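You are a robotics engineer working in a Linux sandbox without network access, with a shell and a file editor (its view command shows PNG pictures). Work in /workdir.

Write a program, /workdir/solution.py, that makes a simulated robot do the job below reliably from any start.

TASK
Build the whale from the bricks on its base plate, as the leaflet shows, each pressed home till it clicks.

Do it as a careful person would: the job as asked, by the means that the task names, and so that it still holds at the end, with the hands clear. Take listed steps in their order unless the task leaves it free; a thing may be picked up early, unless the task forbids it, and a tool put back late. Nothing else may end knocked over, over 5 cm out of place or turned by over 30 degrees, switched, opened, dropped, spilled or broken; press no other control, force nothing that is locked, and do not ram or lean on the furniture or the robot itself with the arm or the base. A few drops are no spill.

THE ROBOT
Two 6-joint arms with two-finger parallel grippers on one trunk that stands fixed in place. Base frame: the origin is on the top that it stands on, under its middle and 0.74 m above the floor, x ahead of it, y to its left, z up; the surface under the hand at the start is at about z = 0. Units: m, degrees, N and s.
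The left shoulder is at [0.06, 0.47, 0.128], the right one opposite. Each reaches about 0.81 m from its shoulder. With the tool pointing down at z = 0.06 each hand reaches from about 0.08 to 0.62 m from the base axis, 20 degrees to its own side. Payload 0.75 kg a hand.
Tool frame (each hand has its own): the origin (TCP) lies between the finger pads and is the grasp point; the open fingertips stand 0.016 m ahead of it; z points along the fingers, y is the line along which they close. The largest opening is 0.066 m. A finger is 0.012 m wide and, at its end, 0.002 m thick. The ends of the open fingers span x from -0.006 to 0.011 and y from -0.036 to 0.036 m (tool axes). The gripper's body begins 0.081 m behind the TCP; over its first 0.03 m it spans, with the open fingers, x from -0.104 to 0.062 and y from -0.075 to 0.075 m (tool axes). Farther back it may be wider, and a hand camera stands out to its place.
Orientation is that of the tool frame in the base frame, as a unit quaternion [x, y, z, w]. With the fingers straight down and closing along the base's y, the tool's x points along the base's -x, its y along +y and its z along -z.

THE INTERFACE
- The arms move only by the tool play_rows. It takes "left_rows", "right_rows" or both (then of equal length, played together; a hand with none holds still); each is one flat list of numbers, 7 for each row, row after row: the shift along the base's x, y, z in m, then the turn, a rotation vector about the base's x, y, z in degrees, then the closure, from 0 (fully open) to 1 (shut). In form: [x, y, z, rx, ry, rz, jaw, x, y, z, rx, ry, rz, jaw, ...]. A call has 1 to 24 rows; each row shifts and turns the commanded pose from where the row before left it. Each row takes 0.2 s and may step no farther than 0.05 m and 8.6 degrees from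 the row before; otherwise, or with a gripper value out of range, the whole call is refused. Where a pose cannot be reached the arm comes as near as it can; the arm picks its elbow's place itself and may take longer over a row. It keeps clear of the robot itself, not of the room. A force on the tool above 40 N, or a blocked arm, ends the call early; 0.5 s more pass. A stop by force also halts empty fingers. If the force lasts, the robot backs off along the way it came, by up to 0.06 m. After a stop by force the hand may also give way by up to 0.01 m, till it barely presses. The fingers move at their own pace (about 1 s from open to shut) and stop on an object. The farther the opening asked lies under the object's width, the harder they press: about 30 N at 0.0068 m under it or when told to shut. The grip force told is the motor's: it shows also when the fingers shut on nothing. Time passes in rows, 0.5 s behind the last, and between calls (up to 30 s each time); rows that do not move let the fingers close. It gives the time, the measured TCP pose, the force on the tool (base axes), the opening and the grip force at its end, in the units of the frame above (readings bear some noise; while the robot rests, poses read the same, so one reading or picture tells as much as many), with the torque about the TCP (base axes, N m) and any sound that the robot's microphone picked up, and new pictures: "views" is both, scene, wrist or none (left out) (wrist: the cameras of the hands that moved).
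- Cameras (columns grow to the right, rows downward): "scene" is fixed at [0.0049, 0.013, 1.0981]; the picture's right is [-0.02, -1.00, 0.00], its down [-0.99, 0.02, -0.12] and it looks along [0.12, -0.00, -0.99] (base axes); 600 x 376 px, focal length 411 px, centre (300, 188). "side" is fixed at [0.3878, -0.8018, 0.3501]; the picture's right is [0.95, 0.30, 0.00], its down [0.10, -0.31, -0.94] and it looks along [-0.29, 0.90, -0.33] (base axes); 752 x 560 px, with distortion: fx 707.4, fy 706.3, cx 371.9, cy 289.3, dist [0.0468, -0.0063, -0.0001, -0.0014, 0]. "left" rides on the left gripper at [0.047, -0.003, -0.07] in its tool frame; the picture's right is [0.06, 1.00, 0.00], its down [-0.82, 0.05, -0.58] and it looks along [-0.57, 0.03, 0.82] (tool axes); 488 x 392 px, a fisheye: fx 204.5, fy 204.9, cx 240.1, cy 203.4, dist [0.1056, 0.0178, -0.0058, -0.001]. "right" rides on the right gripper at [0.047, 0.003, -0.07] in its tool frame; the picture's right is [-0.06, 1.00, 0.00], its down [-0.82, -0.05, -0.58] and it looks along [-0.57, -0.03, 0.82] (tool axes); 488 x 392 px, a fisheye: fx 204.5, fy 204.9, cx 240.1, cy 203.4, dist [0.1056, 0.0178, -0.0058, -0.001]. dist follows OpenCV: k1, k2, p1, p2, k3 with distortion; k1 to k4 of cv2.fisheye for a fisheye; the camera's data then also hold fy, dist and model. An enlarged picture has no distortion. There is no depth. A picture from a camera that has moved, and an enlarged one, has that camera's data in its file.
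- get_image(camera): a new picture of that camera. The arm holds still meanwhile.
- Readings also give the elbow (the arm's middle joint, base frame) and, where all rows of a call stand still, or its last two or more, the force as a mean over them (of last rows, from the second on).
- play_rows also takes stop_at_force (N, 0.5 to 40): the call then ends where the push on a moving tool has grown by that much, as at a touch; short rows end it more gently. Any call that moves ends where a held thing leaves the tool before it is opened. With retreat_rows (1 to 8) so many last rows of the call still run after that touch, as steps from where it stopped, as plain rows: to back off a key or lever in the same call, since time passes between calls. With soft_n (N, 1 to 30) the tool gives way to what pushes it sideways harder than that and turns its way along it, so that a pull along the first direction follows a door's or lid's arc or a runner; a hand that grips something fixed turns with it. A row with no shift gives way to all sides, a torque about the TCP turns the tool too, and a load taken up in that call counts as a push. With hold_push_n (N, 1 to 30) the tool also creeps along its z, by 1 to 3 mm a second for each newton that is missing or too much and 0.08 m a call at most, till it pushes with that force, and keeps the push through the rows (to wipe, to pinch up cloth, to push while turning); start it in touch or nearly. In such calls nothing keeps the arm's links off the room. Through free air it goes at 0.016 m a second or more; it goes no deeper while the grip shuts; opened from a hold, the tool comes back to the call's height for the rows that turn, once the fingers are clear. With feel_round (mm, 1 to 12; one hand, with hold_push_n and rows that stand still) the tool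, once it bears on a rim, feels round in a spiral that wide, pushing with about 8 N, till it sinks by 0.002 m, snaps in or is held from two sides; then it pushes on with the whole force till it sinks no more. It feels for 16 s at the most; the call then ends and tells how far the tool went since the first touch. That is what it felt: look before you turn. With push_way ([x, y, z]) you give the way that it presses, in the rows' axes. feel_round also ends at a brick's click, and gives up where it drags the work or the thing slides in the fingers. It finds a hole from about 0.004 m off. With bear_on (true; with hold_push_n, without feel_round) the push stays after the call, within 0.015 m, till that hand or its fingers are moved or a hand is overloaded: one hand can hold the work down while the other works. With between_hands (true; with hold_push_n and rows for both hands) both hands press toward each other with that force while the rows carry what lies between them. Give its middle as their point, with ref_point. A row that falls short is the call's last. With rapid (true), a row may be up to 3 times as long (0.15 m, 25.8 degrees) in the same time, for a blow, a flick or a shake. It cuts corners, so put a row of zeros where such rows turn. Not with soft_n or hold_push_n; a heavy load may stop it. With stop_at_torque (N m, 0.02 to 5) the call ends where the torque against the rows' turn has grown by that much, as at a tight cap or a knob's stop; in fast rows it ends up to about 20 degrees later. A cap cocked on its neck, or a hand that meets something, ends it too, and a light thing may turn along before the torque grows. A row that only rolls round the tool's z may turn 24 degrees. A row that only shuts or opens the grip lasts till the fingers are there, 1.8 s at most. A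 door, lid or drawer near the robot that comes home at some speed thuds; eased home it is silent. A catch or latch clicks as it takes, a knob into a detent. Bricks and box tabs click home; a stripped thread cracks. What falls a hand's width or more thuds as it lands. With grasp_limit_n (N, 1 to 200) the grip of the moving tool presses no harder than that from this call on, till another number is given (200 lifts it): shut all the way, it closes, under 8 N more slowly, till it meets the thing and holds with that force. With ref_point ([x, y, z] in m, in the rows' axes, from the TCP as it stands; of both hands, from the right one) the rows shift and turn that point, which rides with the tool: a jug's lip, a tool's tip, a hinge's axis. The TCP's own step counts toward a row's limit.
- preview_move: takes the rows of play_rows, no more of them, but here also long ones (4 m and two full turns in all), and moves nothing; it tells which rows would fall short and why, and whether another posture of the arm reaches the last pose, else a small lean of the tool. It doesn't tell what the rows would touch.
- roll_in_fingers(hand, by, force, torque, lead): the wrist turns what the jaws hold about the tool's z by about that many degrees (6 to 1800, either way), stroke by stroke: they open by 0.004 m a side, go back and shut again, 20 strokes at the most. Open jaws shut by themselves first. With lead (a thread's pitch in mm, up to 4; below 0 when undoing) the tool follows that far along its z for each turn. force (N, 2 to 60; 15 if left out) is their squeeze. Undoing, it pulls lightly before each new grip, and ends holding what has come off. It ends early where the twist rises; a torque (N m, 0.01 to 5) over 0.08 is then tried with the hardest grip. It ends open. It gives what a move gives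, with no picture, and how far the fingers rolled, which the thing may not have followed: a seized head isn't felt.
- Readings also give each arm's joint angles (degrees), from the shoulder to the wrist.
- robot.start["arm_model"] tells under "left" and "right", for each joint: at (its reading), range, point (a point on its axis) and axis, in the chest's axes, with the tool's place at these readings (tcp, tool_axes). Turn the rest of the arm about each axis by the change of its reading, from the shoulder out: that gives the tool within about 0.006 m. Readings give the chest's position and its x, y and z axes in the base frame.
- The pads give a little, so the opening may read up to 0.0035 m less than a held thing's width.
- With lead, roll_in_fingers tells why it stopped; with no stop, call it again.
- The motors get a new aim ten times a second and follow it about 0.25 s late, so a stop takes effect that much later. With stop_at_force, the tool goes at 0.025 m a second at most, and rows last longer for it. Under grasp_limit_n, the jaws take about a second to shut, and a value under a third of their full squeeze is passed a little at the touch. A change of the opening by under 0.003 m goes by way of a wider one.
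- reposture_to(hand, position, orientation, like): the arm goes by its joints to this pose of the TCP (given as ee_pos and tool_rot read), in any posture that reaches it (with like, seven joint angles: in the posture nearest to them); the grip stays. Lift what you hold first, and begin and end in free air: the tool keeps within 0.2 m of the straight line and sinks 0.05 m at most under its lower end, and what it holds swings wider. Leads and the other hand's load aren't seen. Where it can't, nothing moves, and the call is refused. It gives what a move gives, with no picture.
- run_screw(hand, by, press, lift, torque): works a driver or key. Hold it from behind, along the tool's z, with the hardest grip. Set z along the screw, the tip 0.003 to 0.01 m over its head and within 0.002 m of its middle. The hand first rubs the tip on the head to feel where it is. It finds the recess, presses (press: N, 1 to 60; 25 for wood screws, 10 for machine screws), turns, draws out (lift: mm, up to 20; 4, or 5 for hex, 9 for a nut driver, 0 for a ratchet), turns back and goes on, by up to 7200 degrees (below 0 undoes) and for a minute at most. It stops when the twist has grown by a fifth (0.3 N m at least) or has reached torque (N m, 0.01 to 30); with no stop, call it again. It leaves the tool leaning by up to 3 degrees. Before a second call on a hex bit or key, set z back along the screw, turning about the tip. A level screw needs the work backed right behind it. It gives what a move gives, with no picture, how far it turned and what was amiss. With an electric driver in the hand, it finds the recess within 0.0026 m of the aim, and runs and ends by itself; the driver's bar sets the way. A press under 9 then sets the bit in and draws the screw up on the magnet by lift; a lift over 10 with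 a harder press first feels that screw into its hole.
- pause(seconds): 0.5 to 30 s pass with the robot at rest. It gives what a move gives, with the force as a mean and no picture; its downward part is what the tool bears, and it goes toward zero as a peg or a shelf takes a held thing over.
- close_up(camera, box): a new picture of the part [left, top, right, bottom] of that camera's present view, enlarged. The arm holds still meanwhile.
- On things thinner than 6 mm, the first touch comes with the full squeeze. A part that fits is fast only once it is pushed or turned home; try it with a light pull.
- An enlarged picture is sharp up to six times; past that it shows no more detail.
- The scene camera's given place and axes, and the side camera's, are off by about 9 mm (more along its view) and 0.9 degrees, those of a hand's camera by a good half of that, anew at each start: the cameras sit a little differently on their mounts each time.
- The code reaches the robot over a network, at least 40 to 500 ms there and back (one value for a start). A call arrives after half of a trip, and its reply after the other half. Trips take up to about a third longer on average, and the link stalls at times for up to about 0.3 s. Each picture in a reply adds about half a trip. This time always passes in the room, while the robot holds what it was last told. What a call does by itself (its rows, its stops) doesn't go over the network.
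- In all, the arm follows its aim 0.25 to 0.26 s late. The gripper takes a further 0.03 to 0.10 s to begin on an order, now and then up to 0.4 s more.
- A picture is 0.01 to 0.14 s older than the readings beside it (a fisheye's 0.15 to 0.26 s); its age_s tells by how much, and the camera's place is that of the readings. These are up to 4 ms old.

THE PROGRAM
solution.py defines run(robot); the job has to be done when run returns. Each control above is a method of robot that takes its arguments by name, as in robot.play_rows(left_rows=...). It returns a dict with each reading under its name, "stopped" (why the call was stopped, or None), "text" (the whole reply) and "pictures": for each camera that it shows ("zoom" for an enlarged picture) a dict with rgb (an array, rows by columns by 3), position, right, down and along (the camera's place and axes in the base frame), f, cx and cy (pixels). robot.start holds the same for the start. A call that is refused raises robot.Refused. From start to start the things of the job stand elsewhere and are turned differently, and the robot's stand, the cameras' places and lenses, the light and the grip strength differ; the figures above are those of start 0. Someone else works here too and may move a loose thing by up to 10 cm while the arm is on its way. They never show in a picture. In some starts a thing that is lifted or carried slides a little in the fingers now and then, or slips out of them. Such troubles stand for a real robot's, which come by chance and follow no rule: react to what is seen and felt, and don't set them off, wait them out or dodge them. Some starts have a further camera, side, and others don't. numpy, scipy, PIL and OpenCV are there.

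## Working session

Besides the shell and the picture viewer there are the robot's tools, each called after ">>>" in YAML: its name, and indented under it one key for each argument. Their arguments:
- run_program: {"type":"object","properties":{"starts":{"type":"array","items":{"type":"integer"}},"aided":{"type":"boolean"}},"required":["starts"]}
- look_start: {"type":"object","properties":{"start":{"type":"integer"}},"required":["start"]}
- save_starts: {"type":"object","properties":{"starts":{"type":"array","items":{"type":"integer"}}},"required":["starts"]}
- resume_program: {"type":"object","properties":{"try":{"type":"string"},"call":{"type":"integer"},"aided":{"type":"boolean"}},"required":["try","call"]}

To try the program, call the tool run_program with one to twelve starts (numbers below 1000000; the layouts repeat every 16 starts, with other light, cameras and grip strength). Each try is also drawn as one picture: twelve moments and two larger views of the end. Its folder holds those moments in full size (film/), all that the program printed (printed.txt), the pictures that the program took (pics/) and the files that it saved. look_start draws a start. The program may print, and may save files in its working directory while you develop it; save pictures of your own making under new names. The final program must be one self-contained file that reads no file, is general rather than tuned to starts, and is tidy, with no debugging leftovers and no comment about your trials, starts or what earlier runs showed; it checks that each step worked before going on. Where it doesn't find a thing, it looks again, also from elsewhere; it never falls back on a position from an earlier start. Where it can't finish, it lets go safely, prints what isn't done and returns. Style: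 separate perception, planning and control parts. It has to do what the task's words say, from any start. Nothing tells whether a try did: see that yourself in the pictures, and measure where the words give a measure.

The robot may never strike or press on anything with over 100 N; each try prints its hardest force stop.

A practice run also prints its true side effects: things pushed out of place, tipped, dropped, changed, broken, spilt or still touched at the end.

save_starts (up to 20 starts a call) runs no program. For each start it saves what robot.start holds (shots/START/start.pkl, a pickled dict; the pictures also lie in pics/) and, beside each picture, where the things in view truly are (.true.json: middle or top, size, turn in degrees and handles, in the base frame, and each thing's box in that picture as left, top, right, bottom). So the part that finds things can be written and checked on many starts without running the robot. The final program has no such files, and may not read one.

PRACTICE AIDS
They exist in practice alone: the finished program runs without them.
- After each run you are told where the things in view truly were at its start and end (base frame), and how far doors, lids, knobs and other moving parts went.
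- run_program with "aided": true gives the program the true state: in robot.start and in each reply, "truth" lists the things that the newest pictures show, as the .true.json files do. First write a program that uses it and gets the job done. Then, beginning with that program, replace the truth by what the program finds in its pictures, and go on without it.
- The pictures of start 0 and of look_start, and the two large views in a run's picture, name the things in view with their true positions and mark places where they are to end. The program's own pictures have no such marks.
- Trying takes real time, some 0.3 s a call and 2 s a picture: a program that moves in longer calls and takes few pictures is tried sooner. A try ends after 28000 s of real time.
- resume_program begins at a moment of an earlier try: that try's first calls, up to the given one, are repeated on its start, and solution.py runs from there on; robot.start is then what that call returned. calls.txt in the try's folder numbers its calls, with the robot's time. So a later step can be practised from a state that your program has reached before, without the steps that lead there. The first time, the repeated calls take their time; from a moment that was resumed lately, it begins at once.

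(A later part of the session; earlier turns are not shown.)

```bash
cd /workdir && cat src/f_plan.py
```

```text
# =============================================================================
# Planning: what is in the way
# =============================================================================

LOOSE_TOP = Board.FLOOR + BRICK_H + STUD_H
HEADROOM = 14 * MM
MOST_LEAN = 27 * DEG
CAMERA_FROM_TIPS = np.array([47, 0, -86]) * MM


def hand_down(x, y, z, yaw):
    """Fingertip pose with the fingers straight down; at yaw 0 they close along y, the camera on the -x side."""
    return flat_pose(x, y, z, yaw) @ pose(rotation=np.diag([-1.0, 1.0, -1.0]))


def hand_yaw(tips):
    return np.arctan2(-tips[0, 1], tips[1, 1])


def lean_of(tips):
    """How the hand is turned from upright, as a rotation vector in its own axes."""
    return rotvec(hand_down(0, 0, 0, hand_yaw(tips))[:3, :3].T @ tips[:3, :3])


def hand_points(opening):
    """Points on the outside of the hand, in the fingertips' frame."""
    half = [(x, opening / 2 + TIP_THICK + TAPER_OUT * h, -h)
            for h in np.array([0, 3, 6, 10, 15, 22, 32, 45, 60]) * MM
            for x in (-TIP_HALF - TAPER_FAR * h, 0, TIP_HALF + TAPER_NEAR * h)]
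    half += [(x, min(opening / 2, PITCH + 3 * MM), 0) for x in (-TIP_HALF, TIP_HALF)]
    half += [(0.062, 0.02, -0.074), (0.035, 0.02, -0.074), (0.062, 0.03, -0.097), (0.025, 0.075, -0.097),
             (-0.025, 0.075, -0.097), (0.0, 0.075, -0.097), (-0.04, 0.045, -0.097), (-0.07, 0.027, -0.097),
             (-0.104, 0.025, -0.097), (-0.104, 0.0, -0.097)]
    return np.r_[half, np.multiply(half, (1, -1, 1))]


class Obstacles:
    """Upright boxes with rounded corners that stand on the table: (pose, half sizes, corner radius, top)."""

    def __init__(self, boxes):
        places, halves, radii, tops = zip(*boxes)
        self.back = np.array([inverse(upright(place))[:2] for place in places])
        self.half, self.radius, self.top = np.array(halves), np.array(radii), np.array(tops)

    def gaps(self, points):
        """Sideways distance of each point from each box."""
        beyond = np.abs(np.einsum("nij,...j->...ni", self.back[..., :2], points[..., :2]) + self.back[..., 3])
        beyond -= self.half
        return np.linalg.norm(np.maximum(beyond, 0), axis=-1) + np.minimum(beyond.max(-1), 0) - self.radius

    def rooms(self, points):
        """The clearance of a set of points from each box; height above a box counts for more than distance from it."""
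        return np.maximum(self.gaps(points), 3 * (points[..., 2:] - self.top)).min(-2)

    def room(self, points):
        return self.rooms(points).min(-1)

    def lift_over(self, points, margin):
        """How far a set of points has to rise to pass over all boxes that are nearer than the margin."""
        return np.where(self.gaps(points) < margin, self.top - points[..., 2:], -1.0).max((-1, -2))


def part_box(shape, place):
    radius = shape.half[0] if shape.form == "round" else 0.0
    return place, shape.half - radius, radius, place[2, 3] + shape.height + STUD_H


def assembly_boxes(table):
    return [part_box(shape, table.base @ seat) for shape, seat in table.assembly.members]


def low_obstacles(table, reaches, apart_from=None):
    """The whale, the loose parts, the board's rim and the feet of the arms."""
    boxes = [] if isinstance(apart_from, Body) else assembly_boxes(table)
    for part in table.loose:
        if part is not apart_from:
            shape = part.kind.shape if part.known else BLUE_2X2.shape
            boxes.append(part_box(shape, table.standing(part.pose)))
    for axis, sign in itertools.product((0, 1), (-1, 1)):
        middle, half = np.zeros(3), Board.HALF.copy()
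        middle[axis], half[axis] = sign * (half[axis] - Board.RIM_WIDTH / 2), Board.RIM_WIDTH / 2
        boxes.append((table.board @ pose(middle), half, 0.0, Board.RIM_TOP))
    return Obstacles(boxes + [(pose(reach.shoulder), (0, 0), 0.1, 0.015) for reach in reaches])


def tall_obstacles(table, reaches):
    """The leaflet, which leans back behind the board, the robot's mast and the columns of its arms."""
    boxes = [(pose((x, 0, 0)), (0, 0), radius, top) for x, radius, top in (
        (0, 0.048, 0.065), (0, 0.032, 0.11), (-0.008, 0.023, 0.135), (-0.02, 0.023, 0.17), (-0.06, 0.045, 1.0))]
    boxes += [(pose(reach.shoulder), (0, 0), radius, top) for reach in reaches
              for radius, top in ((0.062, 0.075), (0.048, 0.18))]
    for top in np.arange(0.02, 0.29, 0.02):
        front = Board.HALF[1] + 14 * MM + 0.5 * (top - 0.01)
        boxes.append((table.board @ pose((0, front + 0.1, 0)), (0.26, 0.1), 0.0, top))
    return Obstacles(boxes)


class Reach:
    """Where an arm can hold its hand upright. `caution` is a further distance to keep from the robot itself."""

    MOST_TWIST = 163 * DEG
    NEAREST = 0.125
    TWISTS, NEAREST_LOW = np.array([0, 45, 130, 180]) * DEG, np.array([138, 177, 177, 158]) * MM

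    def __init__(self, chain):
        self.shoulder = chain.shoulder
        wrist = chain.points[4]
        self.length = np.linalg.norm(chain.points[2] - self.shoulder) + np.linalg.norm(wrist - chain.points[2])
        self.hand = np.linalg.norm(chain.tool[:3, 3] - wrist) + TIP_AHEAD
        self.caution = 0.0

    def bearing(self, point):
        return np.arctan2(point[..., 1] - self.shoulder[1], point[..., 0] - self.shoulder[0])

    def spare(self, point):
        """How much farther the arm could stretch with the fingertips at that point; below 0 where it can't."""
        radius = np.linalg.norm((point - self.shoulder)[..., :2], axis=-1)
        farthest = np.sqrt(np.maximum(self.length ** 2 - (point[..., 2] + self.hand - self.shoulder[2]) ** 2, 0))
        outwards = self.bearing(point) * np.sign(self.shoulder[1])
        barred = (radius < self.NEAREST) | (outwards < -135 * DEG) | (outwards > 50 * DEG)
        return np.where(barred, -1.0, farthest - radius)

    def under_wrist(self, tips):
        """Where the fingertips would be if the hand were set upright about its wrist."""
        return tips[..., :3, 3] - self.hand * (tips[..., :3, 2] + (0, 0, 1))

    def twist(self, tips):
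        return wrap(hand_yaw(tips) - self.bearing(tips[:3, 3]))

    def leeway(self, tips):
        """How much nearer to the arm's own column a low hand could come; how near depends on the wrist's twist."""
        body, wrist = np.linalg.norm((apply(tips, [(0, 0, -0.09), (0, 0, -self.hand)]) - self.shoulder)[:, :2], axis=1)
        nearest = np.interp(abs(self.twist(tips)), self.TWISTS, self.NEAREST_LOW)
        return min(body - nearest, wrist - self.NEAREST_LOW[0]) - self.caution

    def towards(self, point, spare):
        """The point, or the nearest one to it that the arm reaches with so much to spare."""
        short = spare - self.spare(point)
        return point - unit((point - self.shoulder) * (1, 1, 0)) * short if 0 < short < 1 else point


# =============================================================================
# Planning: grasps, places to put a part down, and routes
# =============================================================================

class Grasp:
    """A way to take a part: the fingertips' pose in its frame. Only a plain grasp serves to seat the part."""

    OPENINGS = np.array([46, 42, 38]) * MM

    def __init__(self, tips, oddities):
        self.tips, self.oddities, self.plain = tips, oddities, oddities == 0
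        self.opening = self.OPENINGS[0]

    def fit_in(self, place, obstacles):
        """Choose the opening that leaves most room on both sides of the fingers, and return that room."""
        rooms = [min(obstacles.room(apply(place @ self.tips, hand_points(opening))), opening / 2 - PITCH)
                 for opening in self.OPENINGS]
        self.opening = self.OPENINGS[np.argmax(rooms)]
        return max(rooms)


def grasps_of(shape, plain_only=False):
    """Plain grasps go across the middle. The odd ones lean, or sit off the middle, high up, askew or lengthwise."""
    low = 2.8 * MM
    level = shape.height - 11 * MM if shape.height > PLATE_H else low
    ways = [(0, level, 0, 0)]
    if shape.height > PLATE_H:
        ways.append((-7 * MM * (shape.form == "slope"), shape.height - 4 * MM, 0, 1))
    if shape.columns > 2:
        ways += [(sign * (shape.half[0] - 12 * MM), level, 0, 1) for sign in (-1, 1)]
    elif shape.form == "slope":
        ways.append((0, low, 90, 2))
    else:
        ways += [(x, z, 90, odd) for x, z, _, odd in ways]
    if shape.form == "round":
        ways += [(x, z, turn + skew, odd + 1) for x, z, turn, odd in ways for skew in (22.5, 45, 67.5)]
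    grasps = []
    for (x, z, turn, odd), back, lean in itertools.product(ways, (0, 180), (0, -20, 20)):
        if not (plain_only and (odd or lean)):
            tips = hand_down(x, 0, z + 0.7 * MM * (lean != 0), (turn + back) * DEG)
            grasps.append(Grasp(tips @ pose(rotation=rot((0, lean * DEG, 0))), odd + 2 * (lean != 0)))
    return grasps


def touches_of(shape, place):
    """Where shut fingertips can drag the part at `place`: amid its studs or, oddly, on a corner stud or leaning."""
    spots = [((shape.studs[:, 0].mean() + PITCH / 2 * (shape.columns % 2), 0, shape.height), 0)]
    ends = np.abs(shape.studs[:, 0])
    spots += [((*stud, shape.height + STUD_H), 3) for stud in shape.studs[ends > ends.max() - MM]]
    touches = []
    for (spot, odd), turn, lean in itertools.product(spots, range(0, 360, 30), (0, -MOST_LEAN, MOST_LEAN)):
        tips = hand_down(*apply(place, spot), yaw_of(place) + turn * DEG) @ pose(rotation=rot((0, lean, 0)))
        touches.append(Grasp(inverse(place) @ tips, odd + (lean != 0)))
    return touches


def rescue_grasps(shape, place):
    """Grasps for a part that lies awry at `place`: across its width, with the hand no more than a little tilted."""
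    grasps = []
    for axis in (0, 1) if shape.columns == 2 else (1,):
        middle = apply(place, (0, 0, SLOPE_LIP / 2 if shape.form == "slope" and axis == 0 else shape.height / 2))
        for sign, lean, depth in itertools.product((1, -1), (0, -12, 12, -25, 25), (-4, 0, 4)):
            across = sign * place[:3, axis]
            roll = np.arcsin(across[2])
            if abs(roll) < 50 * DEG:
                turn = rot((-np.clip(roll, -MOST_LEAN, MOST_LEAN), 0, 0)) @ rot((0, lean * DEG, 0))
                tips = hand_down(*middle, np.arctan2(-across[0], across[1])) @ pose(turn[:, 2] * depth * MM, turn)
                grip = inverse(place) @ tips
                grasps.append(Grasp(grip, 1 + 6 * np.arccos(np.clip(-grip[2, 2], -1, 1)) + (depth < 0) + 6 * abs(roll)))
    return grasps


def laying(shape, held):
    """The fingertips' pose over a spot on the floor that lays a held part there, as upright as the hand may lean."""
    grip = inverse(held)
    excess = max(np.arccos(np.clip(-grip[2, 2], -1, 1)) - MOST_LEAN, 0)
    rest = pose(rotation=rot(excess * unit(np.cross(grip[:3, 2], (0, 0, -1)))))
    lowest = np.r_[apply(rest, shape.corners), apply(rest @ grip, hand_points(2 * PITCH))][:, 2].min()
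    return raised(rest @ grip, -lowest)


def free_shifts(shape, place, obstacles, lengths, margin):
    """The shifts of these lengths by which a thing can slide on; if it is tilted, also off what it lies on."""
    feet, shares = apply(place, ring_round(shape)), np.linspace(0.2, 1, 5)[:, None, None]
    if tilt_of(place) > 1 * DEG:
        margin = np.minimum(obstacles.rooms(feet) - 3 * MM, margin)
    return [length * way for length in lengths for way in circle(12)[0]
            if (obstacles.rooms(feet + shares * length * way) > margin).all()]


def want_of(amount, enough):
    """A cost that rises from 0 to 1 as an amount falls from enough to nothing."""
    return np.maximum(1 - amount / enough, 0) ** 2


def shortfall(clearances, enough, way):
    """How much clearance is missing at the worst spot of a route; near its ends no more is asked than they allow."""
    wanted = np.minimum(clearances[0] + way / 2, clearances[-1] + way[::-1] / 2)
    return np.maximum(np.minimum(wanted, enough) - clearances, 0).max()


class Planner:
    """Weighs the ways to do a step. A cost is infinite where a thing can't be done."""

    LEAST_ROOM = 2.0 * MM
    MOST_STRAIN = 1.6
    HOVER = 35 * MM

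    def __init__(self, table, reaches):
        self.table, self.reaches = table, reaches
        self.low, self.tall = low_obstacles(table, reaches), tall_obstacles(table, reaches)

    def elbow_room(self, tips):
        """How far the hand stays from the tall things."""
        return self.tall.room(apply(tips, hand_points(Grasp.OPENINGS[0])))

    def strain(self, reach, tips):
        """The cost of working with the hand there: for a stretched, folded or twisted arm and tall things close by."""
        spare, leeway = reach.spare(reach.under_wrist(raised(tips, 25 * MM))), reach.leeway(tips)
        twist = abs(reach.twist(tips))
        if spare < 3 * MM or leeway < 0 or twist > reach.MOST_TWIST:
            return np.inf
        room = self.elbow_room(tips)
        if room < 2 * MM:
            return np.inf
        return (3 * want_of(spare, 55 * MM) + 3 * want_of(leeway, 20 * MM) + 2.5 * want_of(room, 30 * MM)
                + 0.1 * twist + want_of(reach.MOST_TWIST - twist, 13 * DEG))

    def attainable(self, reach, tips):
        """Whether the hand can get there at all, without the margins that a plan keeps."""
        return (reach.spare(reach.under_wrist(raised(tips, 10 * MM))) > 0
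                and abs(reach.twist(tips)) < reach.MOST_TWIST + 6 * DEG
                and self.tall.room(apply(tips, hand_points(2 * PITCH))) > 0)

    def seating(self, reach, step, grip):
        """The cost of seating a part that is held at `grip` (fingertips in its frame), and the seat's best turn."""
        options = []
        for turn in np.arange(0, 2 * np.pi - 1e-3, step.kind.shape.symmetry):
            seat = step.seat @ flat_pose(0, 0, 0, turn)
            if abs((inverse(step.seat) @ seat @ grip)[1, 1]) > 0.9:
                options.append((self.strain(reach, self.table.base @ seat @ grip), seat))
        return min(options, key=lambda option: option[0], default=(np.inf, step.seat))

    def best_seater(self, step):
        """The least cost of seating the step's part, with the arm and the grip that have it."""
        grips = [grasp.tips for grasp in grasps_of(step.kind.shape, plain_only=True)]
        return min(((self.seating(reach, step, grip)[0], reach, grip) for reach in self.reaches for grip in grips),
                   key=lambda option: option[0])

    def taking(self, reach, grasp, place, obstacles, wanted_room=LEAST_ROOM):
        """The cost of taking the part at `place` with that grasp; sets the grasp's opening."""
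        cost = self.strain(reach, place @ grasp.tips)
        if cost == np.inf or (reach.caution and self.elbow_room(place @ grasp.tips) < reach.caution):
            return np.inf
        room = grasp.fit_in(place, obstacles)
        return cost + 2 * want_of(room, 6 * MM) if room >= wanted_room else np.inf

    def fetching(self, step, part, reaches, relay_cost, wanted_room):
        """The best way to take the part: (arm's reach, grasp, whether it goes straight to its seat), or None."""
        obstacles = low_obstacles(self.table, self.reaches, part)
        place = self.table.standing(part.pose)
        by_relay = relay_cost + self.best_seater(step)[0]
        best, best_cost = None, np.inf
        for reach in reaches:
            for grasp in grasps_of(step.kind.shape):
                direct = self.seating(reach, step, grasp.tips)[0] if grasp.plain else np.inf
                cost = min(direct, by_relay + 0.3 * grasp.oddities)
                cost += self.taking(reach, grasp, place, obstacles, wanted_room)
                if cost < best_cost:
                    best, best_cost = (reach, grasp, direct <= by_relay), cost
        return best

    def rescuing(self, shape, place):
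        """The best way to take a part that lies awry: (arm's reach, grasp), or None."""
        floor = floor_at(self.table.board, place[:3, 3])
        options = [(self.taking(reach, grasp, place, self.low, 0.5 * MM) + 0.5 * grasp.oddities, reach, grasp)
                   for grasp in rescue_grasps(shape, place) for reach in self.reaches
                   if apply(place @ grasp.tips, hand_points(grasp.opening))[:, 2].min() > floor + MM]
        cost, *way = min(options, key=lambda option: option[0], default=(np.inf,))
        return way if cost < np.inf else None

    def viewpoint(self, point, vantages):
        """The arm's reach and hand pose for a look at that point, if possible not from one of the earlier vantages."""
        options = []
        for reach, yaw in itertools.product(self.reaches, np.arange(-180, 180, 45) * DEG):
            for back in (0.0, 0.04, 0.08):
                at = np.r_[point[:2] - back * np.array([np.cos(yaw), np.sin(yaw)]), LOOSE_TOP + self.HOVER]
                tips = hand_down(*reach.towards(at, 15 * MM), yaw)
                eye = apply(tips, CAMERA_FROM_TIPS)
                screened = MAST.hides(eye, point + circle(8)[0] * PITCH + (0, 0, PLATE_H)).mean()
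                cost = self.strain(reach, tips) + 30 * np.linalg.norm((tips[:3, 3] - point)[:2]) + 10 * screened
                stale = sum(want_of(np.linalg.norm(eye - vantage), 0.1) for vantage in vantages)
                options.append((cost + 3 * stale, reach, tips))
        cost, reach, tips = min(options, key=lambda option: option[0])
        return (reach, tips) if cost < np.inf else (None, None)

    def room_for(self, shape, place, grip):
        """The clearance round a part that is put down there, and round the fingers that let go of it."""
        return self.low.room(np.r_[apply(place, ring_round(shape)), apply(place @ grip, hand_points(44 * MM))])

    def free_spot(self, step, grip, giver, taker, origin):
        """Where the giver can put down a part that it holds at `grip` so that the taker can take it to its seat."""
        shape = step.kind.shape
        spots = np.array([(x, y, 0.0) for x in np.arange(0.04, 0.5, 0.012) for y in np.arange(-0.4, 0.41, 0.012)])
        spare = np.minimum(*(reach.spare(spots + (0, 0, 0.04)) for reach in (giver, taker)))
        room = np.minimum(self.low.room(spots[:, None]), self.tall.room(spots[:, None] + (0, 0, 0.1)) - 0.05)
        folded = np.linalg.norm((spots - taker.shoulder)[:, :2], axis=1) - taker.NEAREST_LOW.max()
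        rough = (3 * want_of(spare, 55 * MM) + 3 * want_of(folded, 30 * MM) + 6 * want_of(room, shape.half[0] + 22 * MM)
                 + np.linalg.norm((spots - origin)[:, :2], axis=1))
        rough[(spare < 3 * MM) | (room < PITCH + 4 * MM)] = np.inf
        grasps = [grasp for grasp in grasps_of(shape, True) if self.seating(taker, step, grasp.tips)[0] < np.inf]
        best, best_cost = None, np.inf
        for index in np.argsort(rough)[:60:2]:
            for yaw in np.arange(0, 360, 30) * DEG:
                place = self.table.standing(flat_pose(*spots[index], yaw))
                room = self.room_for(shape, place, grip)
                cost = 0.3 * rough[index] + self.strain(giver, place @ grip) + 6 * want_of(room, 18 * MM)
                if room > 4 * MM and cost < best_cost:
                    cost += min((self.taking(taker, grasp, place, self.low) for grasp in grasps), default=0.0)
                    if cost < best_cost:
                        best, best_cost = place, cost
        return best

    def better_place_for_base(self, steps, allowed):
        """A shift of the base plate, as short as will do, that brings these steps' seats into reach; or None."""
        def cost_at(shift):
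            table = copy.copy(self.table)
            table.base = pose(shift) @ table.base
            planner = Planner(table, self.reaches)
            strain = max(min(planner.best_seater(step)[0], 10) for step in steps)
            return strain + 1.5 * (np.linalg.norm(shift) / allowed) ** 3

        cost = cost_at(np.zeros(3))
        if cost < self.MOST_STRAIN:
            return None
        others = low_obstacles(self.table, self.reaches, self.table.assembly)
        lengths = np.arange(15 * MM, allowed + MM, 15 * MM)
        best = min(free_shifts(BASE_PLATE.shape, self.table.base, others, lengths, 3 * MM), key=cost_at, default=None)
        return best if best is not None and cost_at(best) < cost - 0.3 else None

    def dragging(self, place, touches, shift):
        """How to drag the thing at `place` by the shift with shut fingertips: the cost, the arm and the best grip."""
        options = [(np.inf, None, None)]
        for touch in touches:
            tips = place @ touch.tips
            lead = tips[:3, 3] - place[:3, 3]
            if self.low.room(apply(raised(tips, STUD_H + 4 * MM), hand_points(0.0))) > 8 * MM:
                cost = 30 * abs(np.cross(unit(shift), lead)[2]) - 10 * lead @ unit(shift) + 0.5 * touch.oddities
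                for reach in self.reaches:
                    strain = self.strain(reach, tips) + self.strain(reach, pose(shift) @ tips)
                    options.append((cost + strain, reach, touch.tips))
        return min(options, key=lambda option: option[0])

    def dragging_base(self, shift):
        """The arm's reach and the grip among the base plate's studs to drag it by the shift."""
        touches = [Grasp(hand_down(column * PITCH, row * PITCH, PLATE_H, turn * np.pi / 2), 0)
                   for column, row, turn in itertools.product(range(-4, 5), range(-2, 3), range(4))]
        return self.dragging(self.table.base, touches, shift)[1:]

    def freeing(self, shape, place):
        """How to drag a part to where the fingers get round it: (arm's reach, grip, shift), or None."""
        grasps = grasps_of(shape, plain_only=True)
        touches = [touch for touch in touches_of(shape, place) if tilt_of(place) < 40 * DEG
                   and min(self.strain(reach, place @ touch.tips) for reach in self.reaches) < np.inf]
        best, best_cost = None, np.inf
        for shift in free_shifts(shape, place, self.low, np.array([25, 50, 80]) * MM, 0.0):
            there = self.table.standing(pose(shift) @ place)
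            cost = 10 * np.linalg.norm(shift) + min(self.taking(reach, grasp, there, self.low, 4 * MM)
                                                    for reach in self.reaches for grasp in grasps)
            if cost < best_cost:
                strain, reach, grip = self.dragging(place, touches, shift)
                if cost + strain < best_cost:
                    best, best_cost = (reach, grip, shift), cost + strain
        return best

    def route(self, reach, start, goal, points):
        """Fingertip poses from start to goal, above all that is low, clear of all that is tall and of the arm's foot.

        `points` outline the hand and its load in the fingertips' frame.
        """
        ends = start[:3, 3], goal[:3, 3]
        twists = reach.twist(start), reach.twist(goal)
        whale = Obstacles(assembly_boxes(self.table))
        vias = [np.mean(ends, 0)] + [np.array([x, y, 0]) for x in np.arange(0.12, 0.4, 0.06)
                                     for y in reach.shoulder[1] * np.arange(0, 0.9, 0.125)]
        best, best_cost = None, np.inf
        for via in vias:
            marks = np.r_[0, np.cumsum([np.linalg.norm((via - end)[:2]) for end in ends])] + (0, 1e-6, 2e-6)
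            if marks[-1] > best_cost:
                continue
            count = int(max(marks[-1] / 0.025, abs(twists[1] - twists[0]) / (6 * DEG))) + 2
            way = np.linspace(0, marks[-1], count)
            path = np.array([np.interp(way, marks, values) for values in zip(ends[0], via, ends[1])]).T
            yaws = reach.bearing(path) + np.linspace(*twists, count)
            leans = np.linspace(lean_of(start), lean_of(goal), count)
            places = np.array([hand_down(x, y, 0, yaw) @ pose(rotation=rot(lean))
                               for (x, y, _), yaw, lean in zip(path, yaws, leans)])
            swept = np.array([apply(place, points) for place in places])
            needed = np.maximum(whale.lift_over(swept, 12 * MM), LOOSE_TOP - swept[..., 2].min(1)) + HEADROOM
            needed = (needed - np.maximum(np.abs(way[:, None] - way) - 0.02, 0)).max(1)
            places[:, 2, 3] = heights = np.maximum(needed, np.linspace(ends[0][2], ends[1][2], count))
            room = self.tall.room(swept + heights[:, None, None] * (0, 0, 1))
            radius = np.linalg.norm((path - reach.shoulder)[:, :2], axis=1)
            cost = (marks[-1] + np.abs(np.diff(heights)).sum() + 20 * shortfall(room, 30 * MM, way)
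                    + 4 * shortfall(radius, 0.22, way)
                    + 30 * np.maximum(2 * MM - reach.spare(reach.under_wrist(places)), 0).max())
            if cost < best_cost:
                best, best_cost = list(places), cost
        return best + [goal]


# =============================================================================
# Planning: a part over its seat
# =============================================================================

def studs_under(table, step):
    """The studs that the step's part is to grip, in its seat's frame."""
    studs = apply(inverse(step.seat), table.assembly.studs())
    return studs[(np.abs(studs) < np.r_[step.kind.shape.half, MM]).all(1)]


def finger_room(table, tips):
    """How far the fingertips, at that pose in the base plate's frame, stay above the studs next to them."""
    ends = apply(tips, [(x, y, 0) for x in (-TIP_HALF, TIP_HALF) for y in (-20 * MM, 20 * MM)])
    offsets = ends[:, None] - (table.assembly.studs() + (0, 0, STUD_H))
    return offsets[np.linalg.norm(offsets[..., :2], axis=2) < 10 * MM, 2].min(initial=np.inf)


def lie_of(shape, place):
    """How a part lies at `place` in its seat's frame: how far it is aside, and how high."""
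    lies = place @ flat_pose(0, 0, 0, wrap(yaw_of(place), shape.symmetry) - yaw_of(place))
    feet = np.c_[shape.outline, np.zeros(len(shape.outline))] * 0.75
    log("lies", show(difference(lies, np.eye(4))), "aside %.2f" % (np.linalg.norm((apply(lies, feet) - feet)[:, :2], axis=1).max() / MM))  #DBG
    return np.linalg.norm((apply(lies, feet) - feet)[:, :2], axis=1).max(), lies[2, 3]


def side_step(table, step):
    """A shift in the base plate's frame that keeps the step's part off its neighbour while it comes down."""
    for other in table.built:
        way = step.seat[0, 3] - other.seat[0, 3]
        beside = other.seat[2, 3] + other.kind.shape.height > step.seat[2, 3] + MM
        lengths = [np.abs(apply(s.seat, s.kind.shape.corners)[:, 0] - s.seat[0, 3]).max() for s in (step, other)]
        if beside and abs(way) < sum(lengths) + 3 * MM:
            return pose((np.sign(way) * 3 * MM, 0, 0))
    return np.eye(4)
```

```bash
cd /workdir && cat src/i_handle.py
```

```text
# =============================================================================
# Control: taking, laying down and seating a part
# =============================================================================

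class Handler(Surveyor):
    """Handles single parts, and checks each move with the hand's camera.

    `on_studs` tells that the held part may be caught on the whale's studs, so that it must not be lifted blindly;
    `left_at` is where a part that did not go home was last seen.
    """

    RESTING, ENTERED = STUD_H + 0.1 * MM, STUD_H - 1.8 * MM

    def __init__(self, robot):
        super().__init__(robot)
        self.wanted_room = Planner.LEAST_ROOM
        self.on_studs, self.left_at = False, None

    # --- taking and laying down ----------------------------------------------

    def close_in(self, arm, kind, place, grip, flat=True):
        """Bring the fingers just above the part at `place` and look at it once more; returns its pose."""
        table, goal = self.table, place @ grip
        over = raised(goal, max(apply(place, kind.shape.corners)[:, 2].max() + STUD_H + 8 * MM - goal[2, 3],
                                self.planner.low.lift_over(apply(goal, arm.outline()), 0.0) + 5 * MM))
        level = raised(goal, arm.tips[2, 3] - goal[2, 3])
        if abs(wrap(hand_yaw(goal) - hand_yaw(arm.tips))) > 20 * DEG:
            self.travel(arm, level)
        arm.follow([level, over], 15 * MM)
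        picture = arm.look(surroundings(place, kind.shape, 8 * MM))
        fit = table.see_part(picture, arm.covers(), kind, place, flat)
        shot("take", picture, (kind.body, fit))  #DBG
        log("take %.2f" % fit.score, show(difference(arm.camera @ fit.pose, place)), arm.calibration.offsets / DEG, "leeway %.0f" % (arm.reach.leeway(goal) / MM))  #DBG
        if fit.score < FAIR_FIT:
            raise Setback("the %s is no longer where it was" % kind.name)
        if flat:
            return upright(arm.learn_from(fit, floor=floor_at(table.board, place[:3, 3])))
        return arm.camera @ fit.pose

    def take(self, arm, kind, place, grasp, flat=True):
        """Shut the fingers on the part that lies at `place`."""
        arm.set_opening(grasp.opening)
        place = self.close_in(arm, kind, place, grasp.tips, flat)
        goal = place @ grasp.tips
        arm.follow([raised(goal, arm.tips[2, 3] - goal[2, 3]), goal], 8 * MM)
        if not arm.settle(goal, 0.9 * MM if grasp.tips[2, 3] < PLATE_H else 2 * MM):
            self.grow_cautious(arm.reach, goal)
            raise Setback("the fingers don't get down beside the %s" % kind.name)
        arm.grip(0.0)
        log("grip %.1f" % (arm.opening / MM), show(difference(goal, arm.tips)))  #DBG
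        if not arm.grips_a_part:
            raise Setback("the fingers missed the %s" % kind.name)
        arm.load, arm.held = kind, inverse(arm.tips) @ place
        arm.held[1, 3] = inverse(grasp.tips)[1, 3]
        self.on_studs = self.lost = False
        self.table.forget(*self.table.parts_near(place[:3, 3], Table.SAME_PLACE))

    def grow_cautious(self, reach, tips):
        """The hand was held up on its way to that pose: keep farther from the robot itself, or from other parts."""
        near = min(reach.leeway(tips), self.planner.elbow_room(tips) - reach.caution)
        if near < 15 * MM:
            reach.caution += max(near, 0) + 4 * MM
        else:
            self.wanted_room += 1.5 * MM

    def drop_caution(self):
        self.wanted_room = Planner.LEAST_ROOM
        for reach in self.arms:
            reach.caution = 0.0

    def lift(self, arm):
        """Raise the part that has been taken, and see how it sits in the fingers."""
        arm.rise(22 * MM)
        self.ear.clicked = False
        arm.see_load(arm.look(surroundings(arm.tips @ arm.held, arm.load.shape, 8 * MM)), steady=False)

    def comes_free(self, arm):
        """Raise the held part a little and see whether the base plate stays down; if it comes along, go back."""
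        start, area = arm.tips, surroundings(self.table.base, BASE_PLATE.shape, 15 * MM)
        self.on_studs = True
        base = self.measure_base(arm.look(area), self.table.base, arm.covers())
        arm.rise(10 * MM)
        self.on_studs = not self.table.shows_base_down(arm.look(area), base, arm.covers())
        if self.on_studs:
            arm.follow([start], 5 * MM)
        return not self.on_studs

    def put_down(self, arm, step, taker):
        """Lay the held part where the arm with the reach `taker` can take it again."""
        kind, table = arm.load, self.table
        for _ in range(4):
            grip = laying(kind.shape, arm.held)
            place = self.planner.free_spot(step, grip, arm.reach, taker, arm.tips[:3, 3])
            if place is None:
                break
            log("put down", show(place))  #DBG
            self.travel(arm, raised(place @ grip, LOOSE_TOP + HEADROOM - place[2, 3]))
            self.scan(arm)
            grip = laying(kind.shape, arm.held)
            if self.planner.room_for(kind.shape, place, grip) < 3 * MM:
                continue
            goal = place @ grip
            arm.follow([raised(goal, arm.tips[2, 3] - goal[2, 3]), raised(goal, 3 * MM)], 10 * MM)
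            if arm.tips[2, 3] - goal[2, 3] < 8 * MM:
                arm.press(2.0, max(arm.tips[2, 3] - goal[2, 3], 0))
            if arm.tips[2, 3] - goal[2, 3] < 3.5 * MM:
                table.note(kind, upright(arm.tips @ arm.held, place[2, 3]))
                self.let_go(arm, 44 * MM)
                return
            table.note(None, place)
            arm.relax()
            arm.rise(25 * MM)
        raise Setback("there is no room to put the %s down" % kind.name)

    @staticmethod
    def let_go(arm, opening):
        arm.load = None
        arm.relax()
        arm.grip(opening)
        arm.rise(26 * MM)

    # --- dragging things into reach ------------------------------------------

    @staticmethod
    def drag(arm, tips, shift):
        """Set the shut fingertips among the studs of a thing and drag it by the shift."""
        arm.grip(0.0)
        arm.follow([raised(tips, arm.tips[2, 3] - tips[2, 3]), raised(tips, STUD_H + 4 * MM)], 10 * MM)
        arm.hop(tips, 2.0)
        arm.drag(shift, 3.0)
        arm.relax()
        arm.rise(20 * MM)
        arm.set_opening(OPEN_WIDTH)

    def bring_base_into_reach(self):
        """Drag the base plate a little if the arms can hardly reach the seats that are left."""
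        shift = self.planner.better_place_for_base(LEAFLET[len(self.table.built):], 45 * MM)
        reach, grip = (None, None) if shift is None else self.planner.dragging_base(shift)
        if reach is None:
            return
        log("drag base", shift / MM)  #DBG
        arm = self.arms[reach]
        arm.set_opening(OPEN_WIDTH)
        self.look_down_on(arm, grip)
        self.drag(arm, self.table.base @ grip, shift)
        self.table.base = pose(shift) @ self.table.base
        self.look_down_on(arm, grip)

    def drag_free(self, kind, place, flat=True):
        """Drag the part at `place` to where the fingers get round it; returns the arm, which then stands over it."""
        way = self.planner.freeing(kind.shape, place)
        self.drop_caution()
        if way is None:
            raise Setback("the fingers can't get round the %s" % kind.name)
        reach, grip, shift = way
        log("drag part", shift / MM)  #DBG
        arm = self.go_over(reach, place @ grip)
        arm.set_opening(Grasp.OPENINGS[0])
        place = self.close_in(arm, kind, place, grip, flat)
        self.last_seen = place[:3, 3] + shift
        self.drag(arm, place @ grip, shift)
        return self.go_over(reach, pose(shift) @ place @ grip)

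    # --- seating -------------------------------------------------------------

    def seat(self, arm, step):
        """Put the held part on its seat and press it home."""
        self.press_home(arm, step, self.press_on(arm, step, *self.set_on(arm, step)))

    def set_on(self, arm, step):
        """Set the part lightly on the studs till it is seen to lie right. Returns the base plate's pose and the gap.

        Each landing that misses shifts the aim of the next ones.
        """
        table, shape = self.table, step.kind.shape
        seat = self.planner.seating(arm.reach, step, inverse(arm.held))[1]
        base = self.look_down_on(arm, seat @ inverse(arm.held))
        landings, just_landed, bias = 0, False, np.zeros(2)
        for _ in range(20):
            lies = inverse(base @ seat) @ arm.tips @ arm.held
            aside, height = lie_of(shape, lies)
            room = finger_room(table, seat @ inverse(arm.held))
            if just_landed:
                bias = np.clip(bias - (0.7 if landings > 1 else 0.25) * lies[:2, 3], -4 * MM, 4 * MM)
            rest = base @ seat @ pose((*bias, self.RESTING)) @ inverse(arm.held)
            allowed = np.interp(landings, (2, 8), (0.55 * MM, 1.0 * MM)) + 0.8 * MM * (height < self.ENTERED)
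            if aside < allowed and height < self.RESTING + 0.6 * MM:
                return base, height
            self.on_studs = False
            if room < -3.4 * MM or not self.planner.attainable(arm.reach, rest):
                raise Setback("the %s has slid too far in the fingers" % step.kind.name)
            lean = tilt_of(inverse(rest) @ arm.tips_at(arm.trimmed(rest, arm.joints)))
            just_landed = height < 12 * MM and lean < 1.6 * DEG
            if just_landed:
                self.on_studs, landings = True, landings + 1
                arm.hop(rest, 3.0)
            else:
                self.come_close(arm, rest, base @ side_step(table, step) @ inverse(base))
            picture = arm.look(surroundings(base @ seat, shape, 22 * MM))
            arm.see_load(picture, [(table.assembly, inverse(picture.frame) @ base, -0.5 * MM)])
            base = self.measure_base(picture, base, arm.covers())
        raise Setback("the %s does not find its studs" % step.kind.name)

    @staticmethod
    def come_close(arm, rest, aside):
        """Go to just above `rest`, shifted aside, and leaning so that the wrist's last step sets the hand upright."""
        goal = arm.tips_at(arm.trimmed(raised(aside @ rest, 3.5 * MM), arm.joints_for(rest, arm.joints)))
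        clear = raised(arm.tips, max(goal[2, 3] + 3 * MM - arm.tips[2, 3], 0))
        arm.follow([clear, raised(goal, clear[2, 3] - goal[2, 3]), goal], 8 * MM)

    def press_on(self, arm, step, base, gap):
        """Press the held part down by the gap and let go; only lightly where the fingers would jam among the studs."""
        self.on_studs, bottom = True, arm.tips[2, 3] - gap
        if finger_room(self.table, inverse(base) @ raised(arm.tips, -gap)) <= 0:
            arm.press(4.5, 0.0)
        else:
            for force in (min(7 + 2.8 * len(studs_under(self.table, step)), 30), 33):
                arm.press(force, max(arm.tips[2, 3] - bottom, 0))
                if self.ear.clicked:
                    break
        self.lost, self.last_seen = True, arm.tips[:3, 3]
        self.let_go(arm, 39 * MM)
        return base

    def press_home(self, arm, step, base):
        """Push on the part's studs till it is seen to be down and has clicked."""
        kind, shape, studs = step.kind, step.kind.shape, studs_under(self.table, step)
        for pushes in range(4):
            picture = arm.look(surroundings(base @ step.seat, shape, 22 * MM))
            part = (kind.body, inverse(picture.frame) @ base @ step.seat, 3 * MM)
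            base = self.measure_base(picture, base, arm.covers() + [part])
            fit = self.table.see_seated(picture, arm.covers(), step, base, 0 if self.ear.clicked else 2 * MM)
            shot("sure", picture, (kind.body, fit))  #DBG
            lies = inverse(base @ step.seat) @ picture.frame @ fit.pose
            gap, aside = apply(lies, studs)[:, 2].max(), lie_of(shape, lies)[0]
            there = fit.score > WEAK_FIT and aside < 2.5 * MM and gap > -3 * MM
            log("SURE %.2f" % fit.score, "gap %.1f" % (gap / MM), "click", self.ear.clicked)  #DBG
            if self.ear.clicked and (gap < 1.6 * MM or pushes or not there):
                return
            if pushes == 3 and there and gap < 1.6 * MM:
                print("The %s is down, but no click was heard." % kind.name)
                return
            if not there or pushes == 3 or (gap > self.ENTERED and pushes > (0 if aside > MM else 1)):
                self.left_at = picture.frame @ fit.pose if there else None
                raise Setback("the %s is not seated" % kind.name)
            middle = np.r_[np.clip(studs.mean(0)[:2], shape.studs.min(0), shape.studs.max(0)), shape.height + STUD_H]
            force = min(14 + 2 * len(studs) + 6 * pushes, 33)
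            self.push_studs(arm, apply(base @ step.seat @ lies, middle), force, max(lies[2, 3], 0))

    @staticmethod
    def push_studs(arm, point, force, gap):
        """Set the fingertips on the studs at both sides of the point, push them down by the gap, and draw back."""
        top = hand_down(*point, hand_yaw(arm.tips))
        arm.grip(PITCH - TIP_THICK)
        arm.follow([raised(top, arm.tips[2, 3] - top[2, 3]), raised(top, 4 * MM)], 8 * MM)
        arm.hop(top, 3.0)
        arm.press(force, gap)
        arm.relax()
        arm.rise(16 * MM)
        arm.grip(44 * MM)
```

```bash
cd /workdir && cat src/e_table.py && sed -n '/^def attitudes/,$p' src/d_scan.py; cat ovd.py
```

```text
# =============================================================================
# Perception: the map of the table
# =============================================================================

class Table:
    """What is known of the table: the board, the base plate with the steps done on it, and the loose parts."""

    SAME_PLACE = 22 * MM

    def __init__(self):
        self.board = self.base = self.overview = None
        self.built, self.loose = [], []
        self.scene_shift = np.eye(4)

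    @property
    def assembly(self):
        return Body([(BASE_PLATE.shape, np.eye(4))] + [(step.kind.shape, step.seat) for step in self.built])

    def standing(self, place):
        """The pose of a thing that stands flat on whatever is under that place."""
        return upright(place, floor_at(self.board, place[:3, 3]))

    def parts_near(self, point, distance):
        return [part for part in self.loose if part.distance(point) < distance]

    def candidates(self, kind):
        """The loose parts that may be of that kind, the likeliest first."""
        return sorted((part for part in self.loose if part.doubt(kind) < 0.7), key=lambda part: part.doubt(kind))

    def count(self, kind):
        """How many loose parts are clearly of that kind."""
        return sum(part.kind is kind and part.score > Sighting.CLEAR for part in self.loose)

    def has_turned_up(self, kind, before):
        """Whether more parts of that kind are known than `before`, and all that the leaflet still asks for."""
        return self.count(kind) >= max(before + 1, sum(step.kind is kind for step in LEAFLET[len(self.built):]))

    def see_from_above(self, picture):
        """Take stock from the overhead picture."""
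        picture.frame = self.scene_shift @ picture.frame
        board, score = find_board(picture)
        if score < FAIR_FIT:
            return
        self.board = upright(board, 0.0)
        fit = find_assembly(Ground(picture), self.assembly, self.base)
        covers = [(MAST, inverse(picture.frame), 6 * MM)]
        if fit.score > FAIR_FIT:
            if self.base is None or not alike(picture.frame @ fit.pose, self.base, 10 * MM):
                self.base = self.standing(picture.frame @ fit.pose)
            covers.append((self.assembly, fit.pose, 3 * MM))
        hidden = cover(*covers)
        self.overview = Ground(picture, hidden)
        self._update(self.overview, find_parts(self.overview, self.board, hidden))
        shot("scene", picture, (self.assembly, fit), *[(p.kind.body, Fit(inverse(picture.frame) @ p.pose, p.score)) for p in self.loose if p.kind], board=self.board, built=len(self.built))  #DBG
        log("scene board %.2f %s base %.2f %s" % (score, show(self.board), fit.score, show(self.base)), self.loose)  #DBG

    def see_base(self, picture, covers, least=WEAK_FIT):
        """The fit of the base plate in a hand camera's picture, or None."""
        hidden = cover(*covers)
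        fit = find_assembly(Ground(picture, hidden), self.assembly, self.base, hidden)
        shot("base", picture, (self.assembly, fit), covers=[(_desc(b), p, m) for b, p, m in covers], base=self.base, board=self.board)  #DBG
        return fit if fit.score > least else None

    def track_base(self, picture, base, covers):
        """The base plate's pose, from a picture that shows it close to `base`; or None."""
        whale, hidden = self.assembly, cover(*covers)
        fit = fit_edges(picture, whale, inverse(picture.frame) @ base, information_of(8 * MM, 3 * DEG), hidden)
        if fit.score < 0.5:
            level = whale.corners()[:, 2].mean()
            fit = max(fit, fit_standing(picture, whale, base, level, 7 * MM, np.arange(-2, 3, 2) * DEG, hidden),
                      key=lambda item: item.score)
        shot("seat", picture, (whale, fit))  #DBG
        log("  base %.2f" % fit.score, "moved", show(difference(picture.frame @ fit.pose, base)))  #DBG
        if fit.score < (FAINT_FIT if alike(picture.frame @ fit.pose, base, 3 * MM, DEG) else FAIR_FIT):
            return None
        self.base = self.standing(picture.frame @ fit.pose)
        return picture.frame @ fit.pose

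    def shows_base_down(self, picture, base, covers):
        """Whether the picture shows the base plate still standing at `base`, neither lifted nor tipped."""
        fit = fit_edges(picture, self.assembly, inverse(picture.frame) @ base, information_of(8 * MM, 3 * DEG),
                        cover(*covers))
        moved = difference(picture.frame @ fit.pose, base)
        log("base down %.2f" % fit.score, show(moved))  #DBG
        return fit.score >= WEAK_FIT and moved[2] <= 4 * MM and np.linalg.norm(moved[3:5]) <= 2.5 * DEG

    def see_part(self, picture, covers, kind, place, flat):
        """The fit of a loose part that should lie at `place`, flat or otherwise."""
        hidden = cover(*covers, (self.assembly, inverse(picture.frame) @ self.base, -1 * MM))
        if not flat:
            return fit_near(picture, kind, [inverse(picture.frame) @ place], hidden)
        yaws = np.arange(-6, 7, 3) * DEG
        return fit_standing(picture, kind.body, place, kind.shape.height, 7 * MM, yaws, hidden, 0.6 * MM)

    def see_seated(self, picture, covers, step, base, height):
        """The fit of the step's part, which should lie about that high over its seat on the base plate at `base`."""
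        base = inverse(picture.frame) @ base
        hidden = cover(*covers, (self.assembly, base, -0.3 * MM))
        return fit_near(picture, step.kind, [base @ step.seat @ pose((0, 0, height))], hidden, steady=True)

    def see_from_hand(self, picture, covers, middle, radius):
        """Take stock of what a hand camera shows round `middle`. Returns the sightings, nearest first."""
        hidden = cover(*covers, (self.assembly, inverse(picture.frame) @ self.base, 4 * MM))
        ground = Ground(picture, hidden, [middle[:2] - radius - 0.06, middle[:2] + radius + 0.06])
        log("rim", show(difference(fit_rim(picture, self.board, hidden), self.board)))  #DBG
        self.board = fit_rim(picture, self.board, hidden)

        def wanted(point, whole):
            away = np.linalg.norm((point - middle)[:2])
            return away < (radius if whole or not self.parts_near(point, 45 * MM) else 45 * MM)

        sightings = find_parts(ground, self.board, hidden, wanted)
        sightings.sort(key=lambda part: part.distance(middle))
        self._update(ground, sightings)
        shot("scan", picture, *[(p.kind.body, Fit(inverse(picture.frame) @ p.pose, p.score)) for p in sightings if p.kind], covers=[(_desc(b), p, m) for b, p, m in covers], base=self.base, board=self.board, built=len(self.built), middle=middle, radius=radius)  #DBG
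        log("scan", sightings)  #DBG
        return sightings

    def see_stray(self, picture, covers, kind, middle):
        """The pose of a part that lies awry near `middle`, on the table or on the whale; or None."""
        back, whale = inverse(picture.frame), self.assembly
        covers = covers + [(part.kind.body, back @ part.pose, 3 * MM) for part in self.parts_near(middle, 0.2)
                           if part.score > Sighting.CLEAR]
        fit = fit_edges(picture, whale, back @ self.base, information_of(8 * MM, 3 * DEG), cover(*covers))
        base = fit.pose if fit.score > FAINT_FIT else back @ self.base
        built = [(Body(whale.members[1:]), base, 3 * MM)] if self.built else []
        area = [middle[:2] - 0.16, middle[:2] + 0.16]
        ground = Ground(picture, cover(*covers, *built), area)
        middles = [spot for spot in spots_of(ground, kind, floor_at(self.board, middle))
                   if not behind(self.board, spot)]
        if np.linalg.norm((middle - self.base[:3, 3])[:2]) < 0.1:
            studs = whale.studs()
            for x in np.arange(-60, 61, 20) * MM:
                tops = np.unique(studs[np.abs(studs[:, 0] - x) < PITCH, 2].round(4))[-2:]
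                middles += [apply(picture.frame @ base, (x, 0, top + STUD_H + kind.shape.height / 2)) for top in tops]
        fit = find_stray(Ground(picture, cover(*covers), area), kind, middles, covers, (whale, base), self.board)
        shot("stray", picture, (kind.body, fit), covers=[(_desc(b), p, m) for b, p, m in covers], base=self.base, board=self.board, built=len(self.built), middle=middle, kind=kind.name)  #DBG
        log("stray %.2f" % fit.score, show(picture.frame @ fit.pose), len(middles), STRAYS); del STRAYS[:], DOUBTS[:]  #DBG
        place = picture.frame @ fit.pose
        return place if fit.score > FAIR_FIT and not behind(self.board, place[:3, 3]) else None

    def correct_overview(self, error):
        """The overhead camera sits a little off its given place: shift all that it has shown and will show."""
        shift = pose(np.r_[error[:2], 0])
        self.board, self.scene_shift = shift @ self.board, shift @ self.scene_shift
        for part in self.loose:
            part.pose = shift @ part.pose

    def _update(self, ground, sightings):
        """Strike out parts that are seen to be gone; a sighting replaces what was known of its place, if better."""
        self.loose = [part for part in self.loose if not ground.shows_bare(part.pose[:3, 3] + (0, 0, PLATE_H))]
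        for sighting in sightings:
            same = self.parts_near(sighting.pose[:3, 3], self.SAME_PLACE if sighting.whole else 45 * MM)
            sure = [part.kind for part in same if part.inspected and part.score > Sighting.CLEAR]
            sighting.inspected = sighting.kind in sure
            if (sighting.whole or not same) and (ground.close or not sure):
                self.forget(*same)
                self.loose.append(sighting)

    def forget(self, *parts):
        self.loose = [part for part in self.loose if part not in parts]

    def note(self, kind, place):
        """A part of that kind has been put down there; with no kind, something unknown has been felt there."""
        self.loose.insert(0, Sighting(place[:3, 3], np.zeros(3), {} if kind is None else {kind: (2.0, place)}))
def attitudes(shape, tilt):
    """The distinct ways in which a part can be tipped by that angle, as poses about its middle."""
    axes = circle(4)[0] @ rot((0, 0, np.pi / 4)) if tilt else np.eye(3)[:1]
    count = int(round(shape.symmetry / (np.pi / 2)))
    return [pose(rotation=rot(tilt * axis)) @ pose((0, 0, -shape.height / 2)) for axis in axes[:count]]


def find_stray(ground, kind, middles, covers, whale, board):
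    """The fit of a part that has fallen and lies anyhow, with its middle near one of the given points.

    `whale` is the body and pose of what is built: the part can't lie inside it, nor where it is to be seen.
    """
    picture, shape = ground.picture, kind.shape
    covered, hidden = cover(*covers), cover(*covers, (*whale, 1.0 * MM))
    core = 0.5 * (shape.corners + shape.corners.mean(0)) * (1, 1, 0) + (0, 0, shape.height / 2)

    def doubts(fit):
        """What speaks against a fit: bare ground or a wrong colour in it, the whale showing through, an odd lie."""
        place = picture.frame @ fit.pose
        patch = ground.silhouette(kind.body, place) & ground.visible
        whole = len(visible_edges(picture, kind.body, fit.pose, None, 1.2 * MM)[0])
        framed = picture.contains(picture.project(apply(fit.pose, shape.corners))).mean() > 0.7
        inside = whale[0].contains(apply(inverse(whale[1]) @ fit.pose, core)).any()
        sunk = apply(place, core)[:, 2].mean() - shape.height / 2 < floor_at(board, place[:3, 3]) - 9 * MM
        if fit.count < max(0.55 * whole, 60) or not patch.any() or not framed or inside or sunk:
            return 1.0
        under = cover((kind.body, fit.pose, -1.5 * MM))
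        shown = fit_edges(picture, *whale, information_of(0.2 * MM, 0.1 * DEG),
                          lambda points: covered(points) | ~under(points), widths=(0.3,))
        off_colour = colour_distance(np.median(ground.tints[patch], 0), kind.colour)
        DOUBTS.append((round(fit.score, 2), round(shown.score, 2), shown.count, round(off_colour, 1)))  #DBG
        return (0.5 * max(0.7 - ground.other[patch].mean(), 0) + 0.1 * max(off_colour - 3, 0)
                + paleness(ground.tints[patch], kind.colour) + 0.2 * max(0.85 - place[2, 2], 0)
                + max(shown.score - 0.35, 0) * min(shown.count / 60, 1.5))

    step, spread, best = min(12 * DEG, 4 * MM / shape.half[0]), information_of(8 * MM, 10 * DEG), Fit(np.eye(4))
    for tilts in ((0,), (20,), (40, 90), (65,)):
        starts = []
        for tilt, middle in itertools.product(np.array(tilts) * DEG, middles):
            yaws = np.arange(0, (2 * np.pi if tilt else shape.symmetry) - 1e-3, step)
            for attitude in attitudes(shape, tilt):
                body = Body([(shape, attitude)])
                found = search_edges(picture, body, inverse(picture.frame) @ pose(middle),
                                     0.7 * body.corners()[:, 2].max(), 15 * MM, yaws, cell=1.1 * MM, keep=2)
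                starts += [(score, place @ attitude) for score, place in found]
        for _, start in sorted(starts, key=lambda item: -item[0])[:30]:
            fit = fit_edges(picture, kind.body, start, spread, hidden, widths=(1.5, 1.0, 0.6, 0.3))
            if fit.score > best.score:
                fit.score -= doubts(fit)
                best = max(best, fit, key=lambda item: item.score)
        STRAYS.append((tilts, round(float(best.score), 2), best.count))  #DBG
        if best.score > 0.53:
            break
    return best
DOUBTS = []  #DBG
STRAYS = []  #DBG
import random
STATE["until"]=800; STATE["most"]=60; STATE["drops"]=0
class Dropper:
    def __init__(self, robot): self.robot=robot; self.armed=False
    def __getattr__(self, n): return getattr(self.robot, n)
    def play_rows(self, **kw):
        if self.armed:
            (key, flat), = kw.items(); rows=np.reshape(flat,(-1,7))
            if len(rows) >= 7 and rows[:,6].min()==1:
                n=len(rows); k=RNG.randint(1,n-3); rows=rows[:k+2].copy(); rows[k:,6]=0.3
                self.armed=False; STATE["drops"]-=1
                reply=dict(self.robot.play_rows(**{key: rows.ravel().tolist()})); reply["stopped"]="seeded drop"
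                log("DROP row", k, "of", n, np.round(reply[key[:-4]+"ee_pos"],3)); return reply
        return self.robot.play_rows(**kw)
_travel=Builder.travel
def _t(self, arm, goal):
    if self.at_work not in (None, arm): self.park(self.at_work)
    self.robot.armed = arm.load is not None and STATE["drops"]>0
    try: _travel(self, arm, goal)
    finally: self.robot.armed=False
Builder.travel=_t
_add=Builder.add
def _a(self, step):
    if STATE.get("step") is not step: STATE["step"]=step; STATE["drops"]=STATE["per"]
    _add(self, step)
Builder.add=_a
def _seat(self, arm, step):
    seat = self.planner.seating(arm.reach, step, inverse(arm.held))[1]
    goal=self.table.base @ seat @ inverse(arm.held); goal[2,3]=0.05
    if STATE["drops"]>0: self.travel(arm, goal)
    STATE["drops"]=0
    self.put_down(arm, step, arm.reach)
def run(robot):
    global RNG
    seed=int(robot.start["left_ee_pos"][0]*1e4)+int(robot.start["right_ee_pos"][1]*1e4)
    RNG=random.Random(seed)
    builder = Builder(Dropper(robot))
    if seed%5<2:
        print("mode A"); STATE["per"]=1; STATE["until"]=900
        builder.build()
    else:
        print("mode B"); STATE["per"]=2; Builder.seat=_seat; Builder.ATTEMPTS=6
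        self=builder
        self.persist(self.get_bearings)
        self.persist(self.sweep, 0.85, lambda: sum(part.known for part in self.table.loose) >= len(LEAFLET))
        order=list(LEAFLET); RNG.shuffle(order)
        order.sort(key=lambda s: (s.kind.shape.columns>2)+1.5*RNG.random())
        for step in order:
            LEAFLET.remove(step); LEAFLET.insert(0,step)
            log("==== STEP 0", step.kind.name)
            self.drop_caution(); self.lost = self.ear.clicked = False
            self.last_seen, self.left_at, self.vantages = self.table.base[:3, 3], None, []
            ok=self.persist(self.add, step); print(step.kind.name, ok, round(STATE["clock"])); save()
            if not ok: self.succeeds(self.recover)
    save(); print("clock", STATE["clock"])
```

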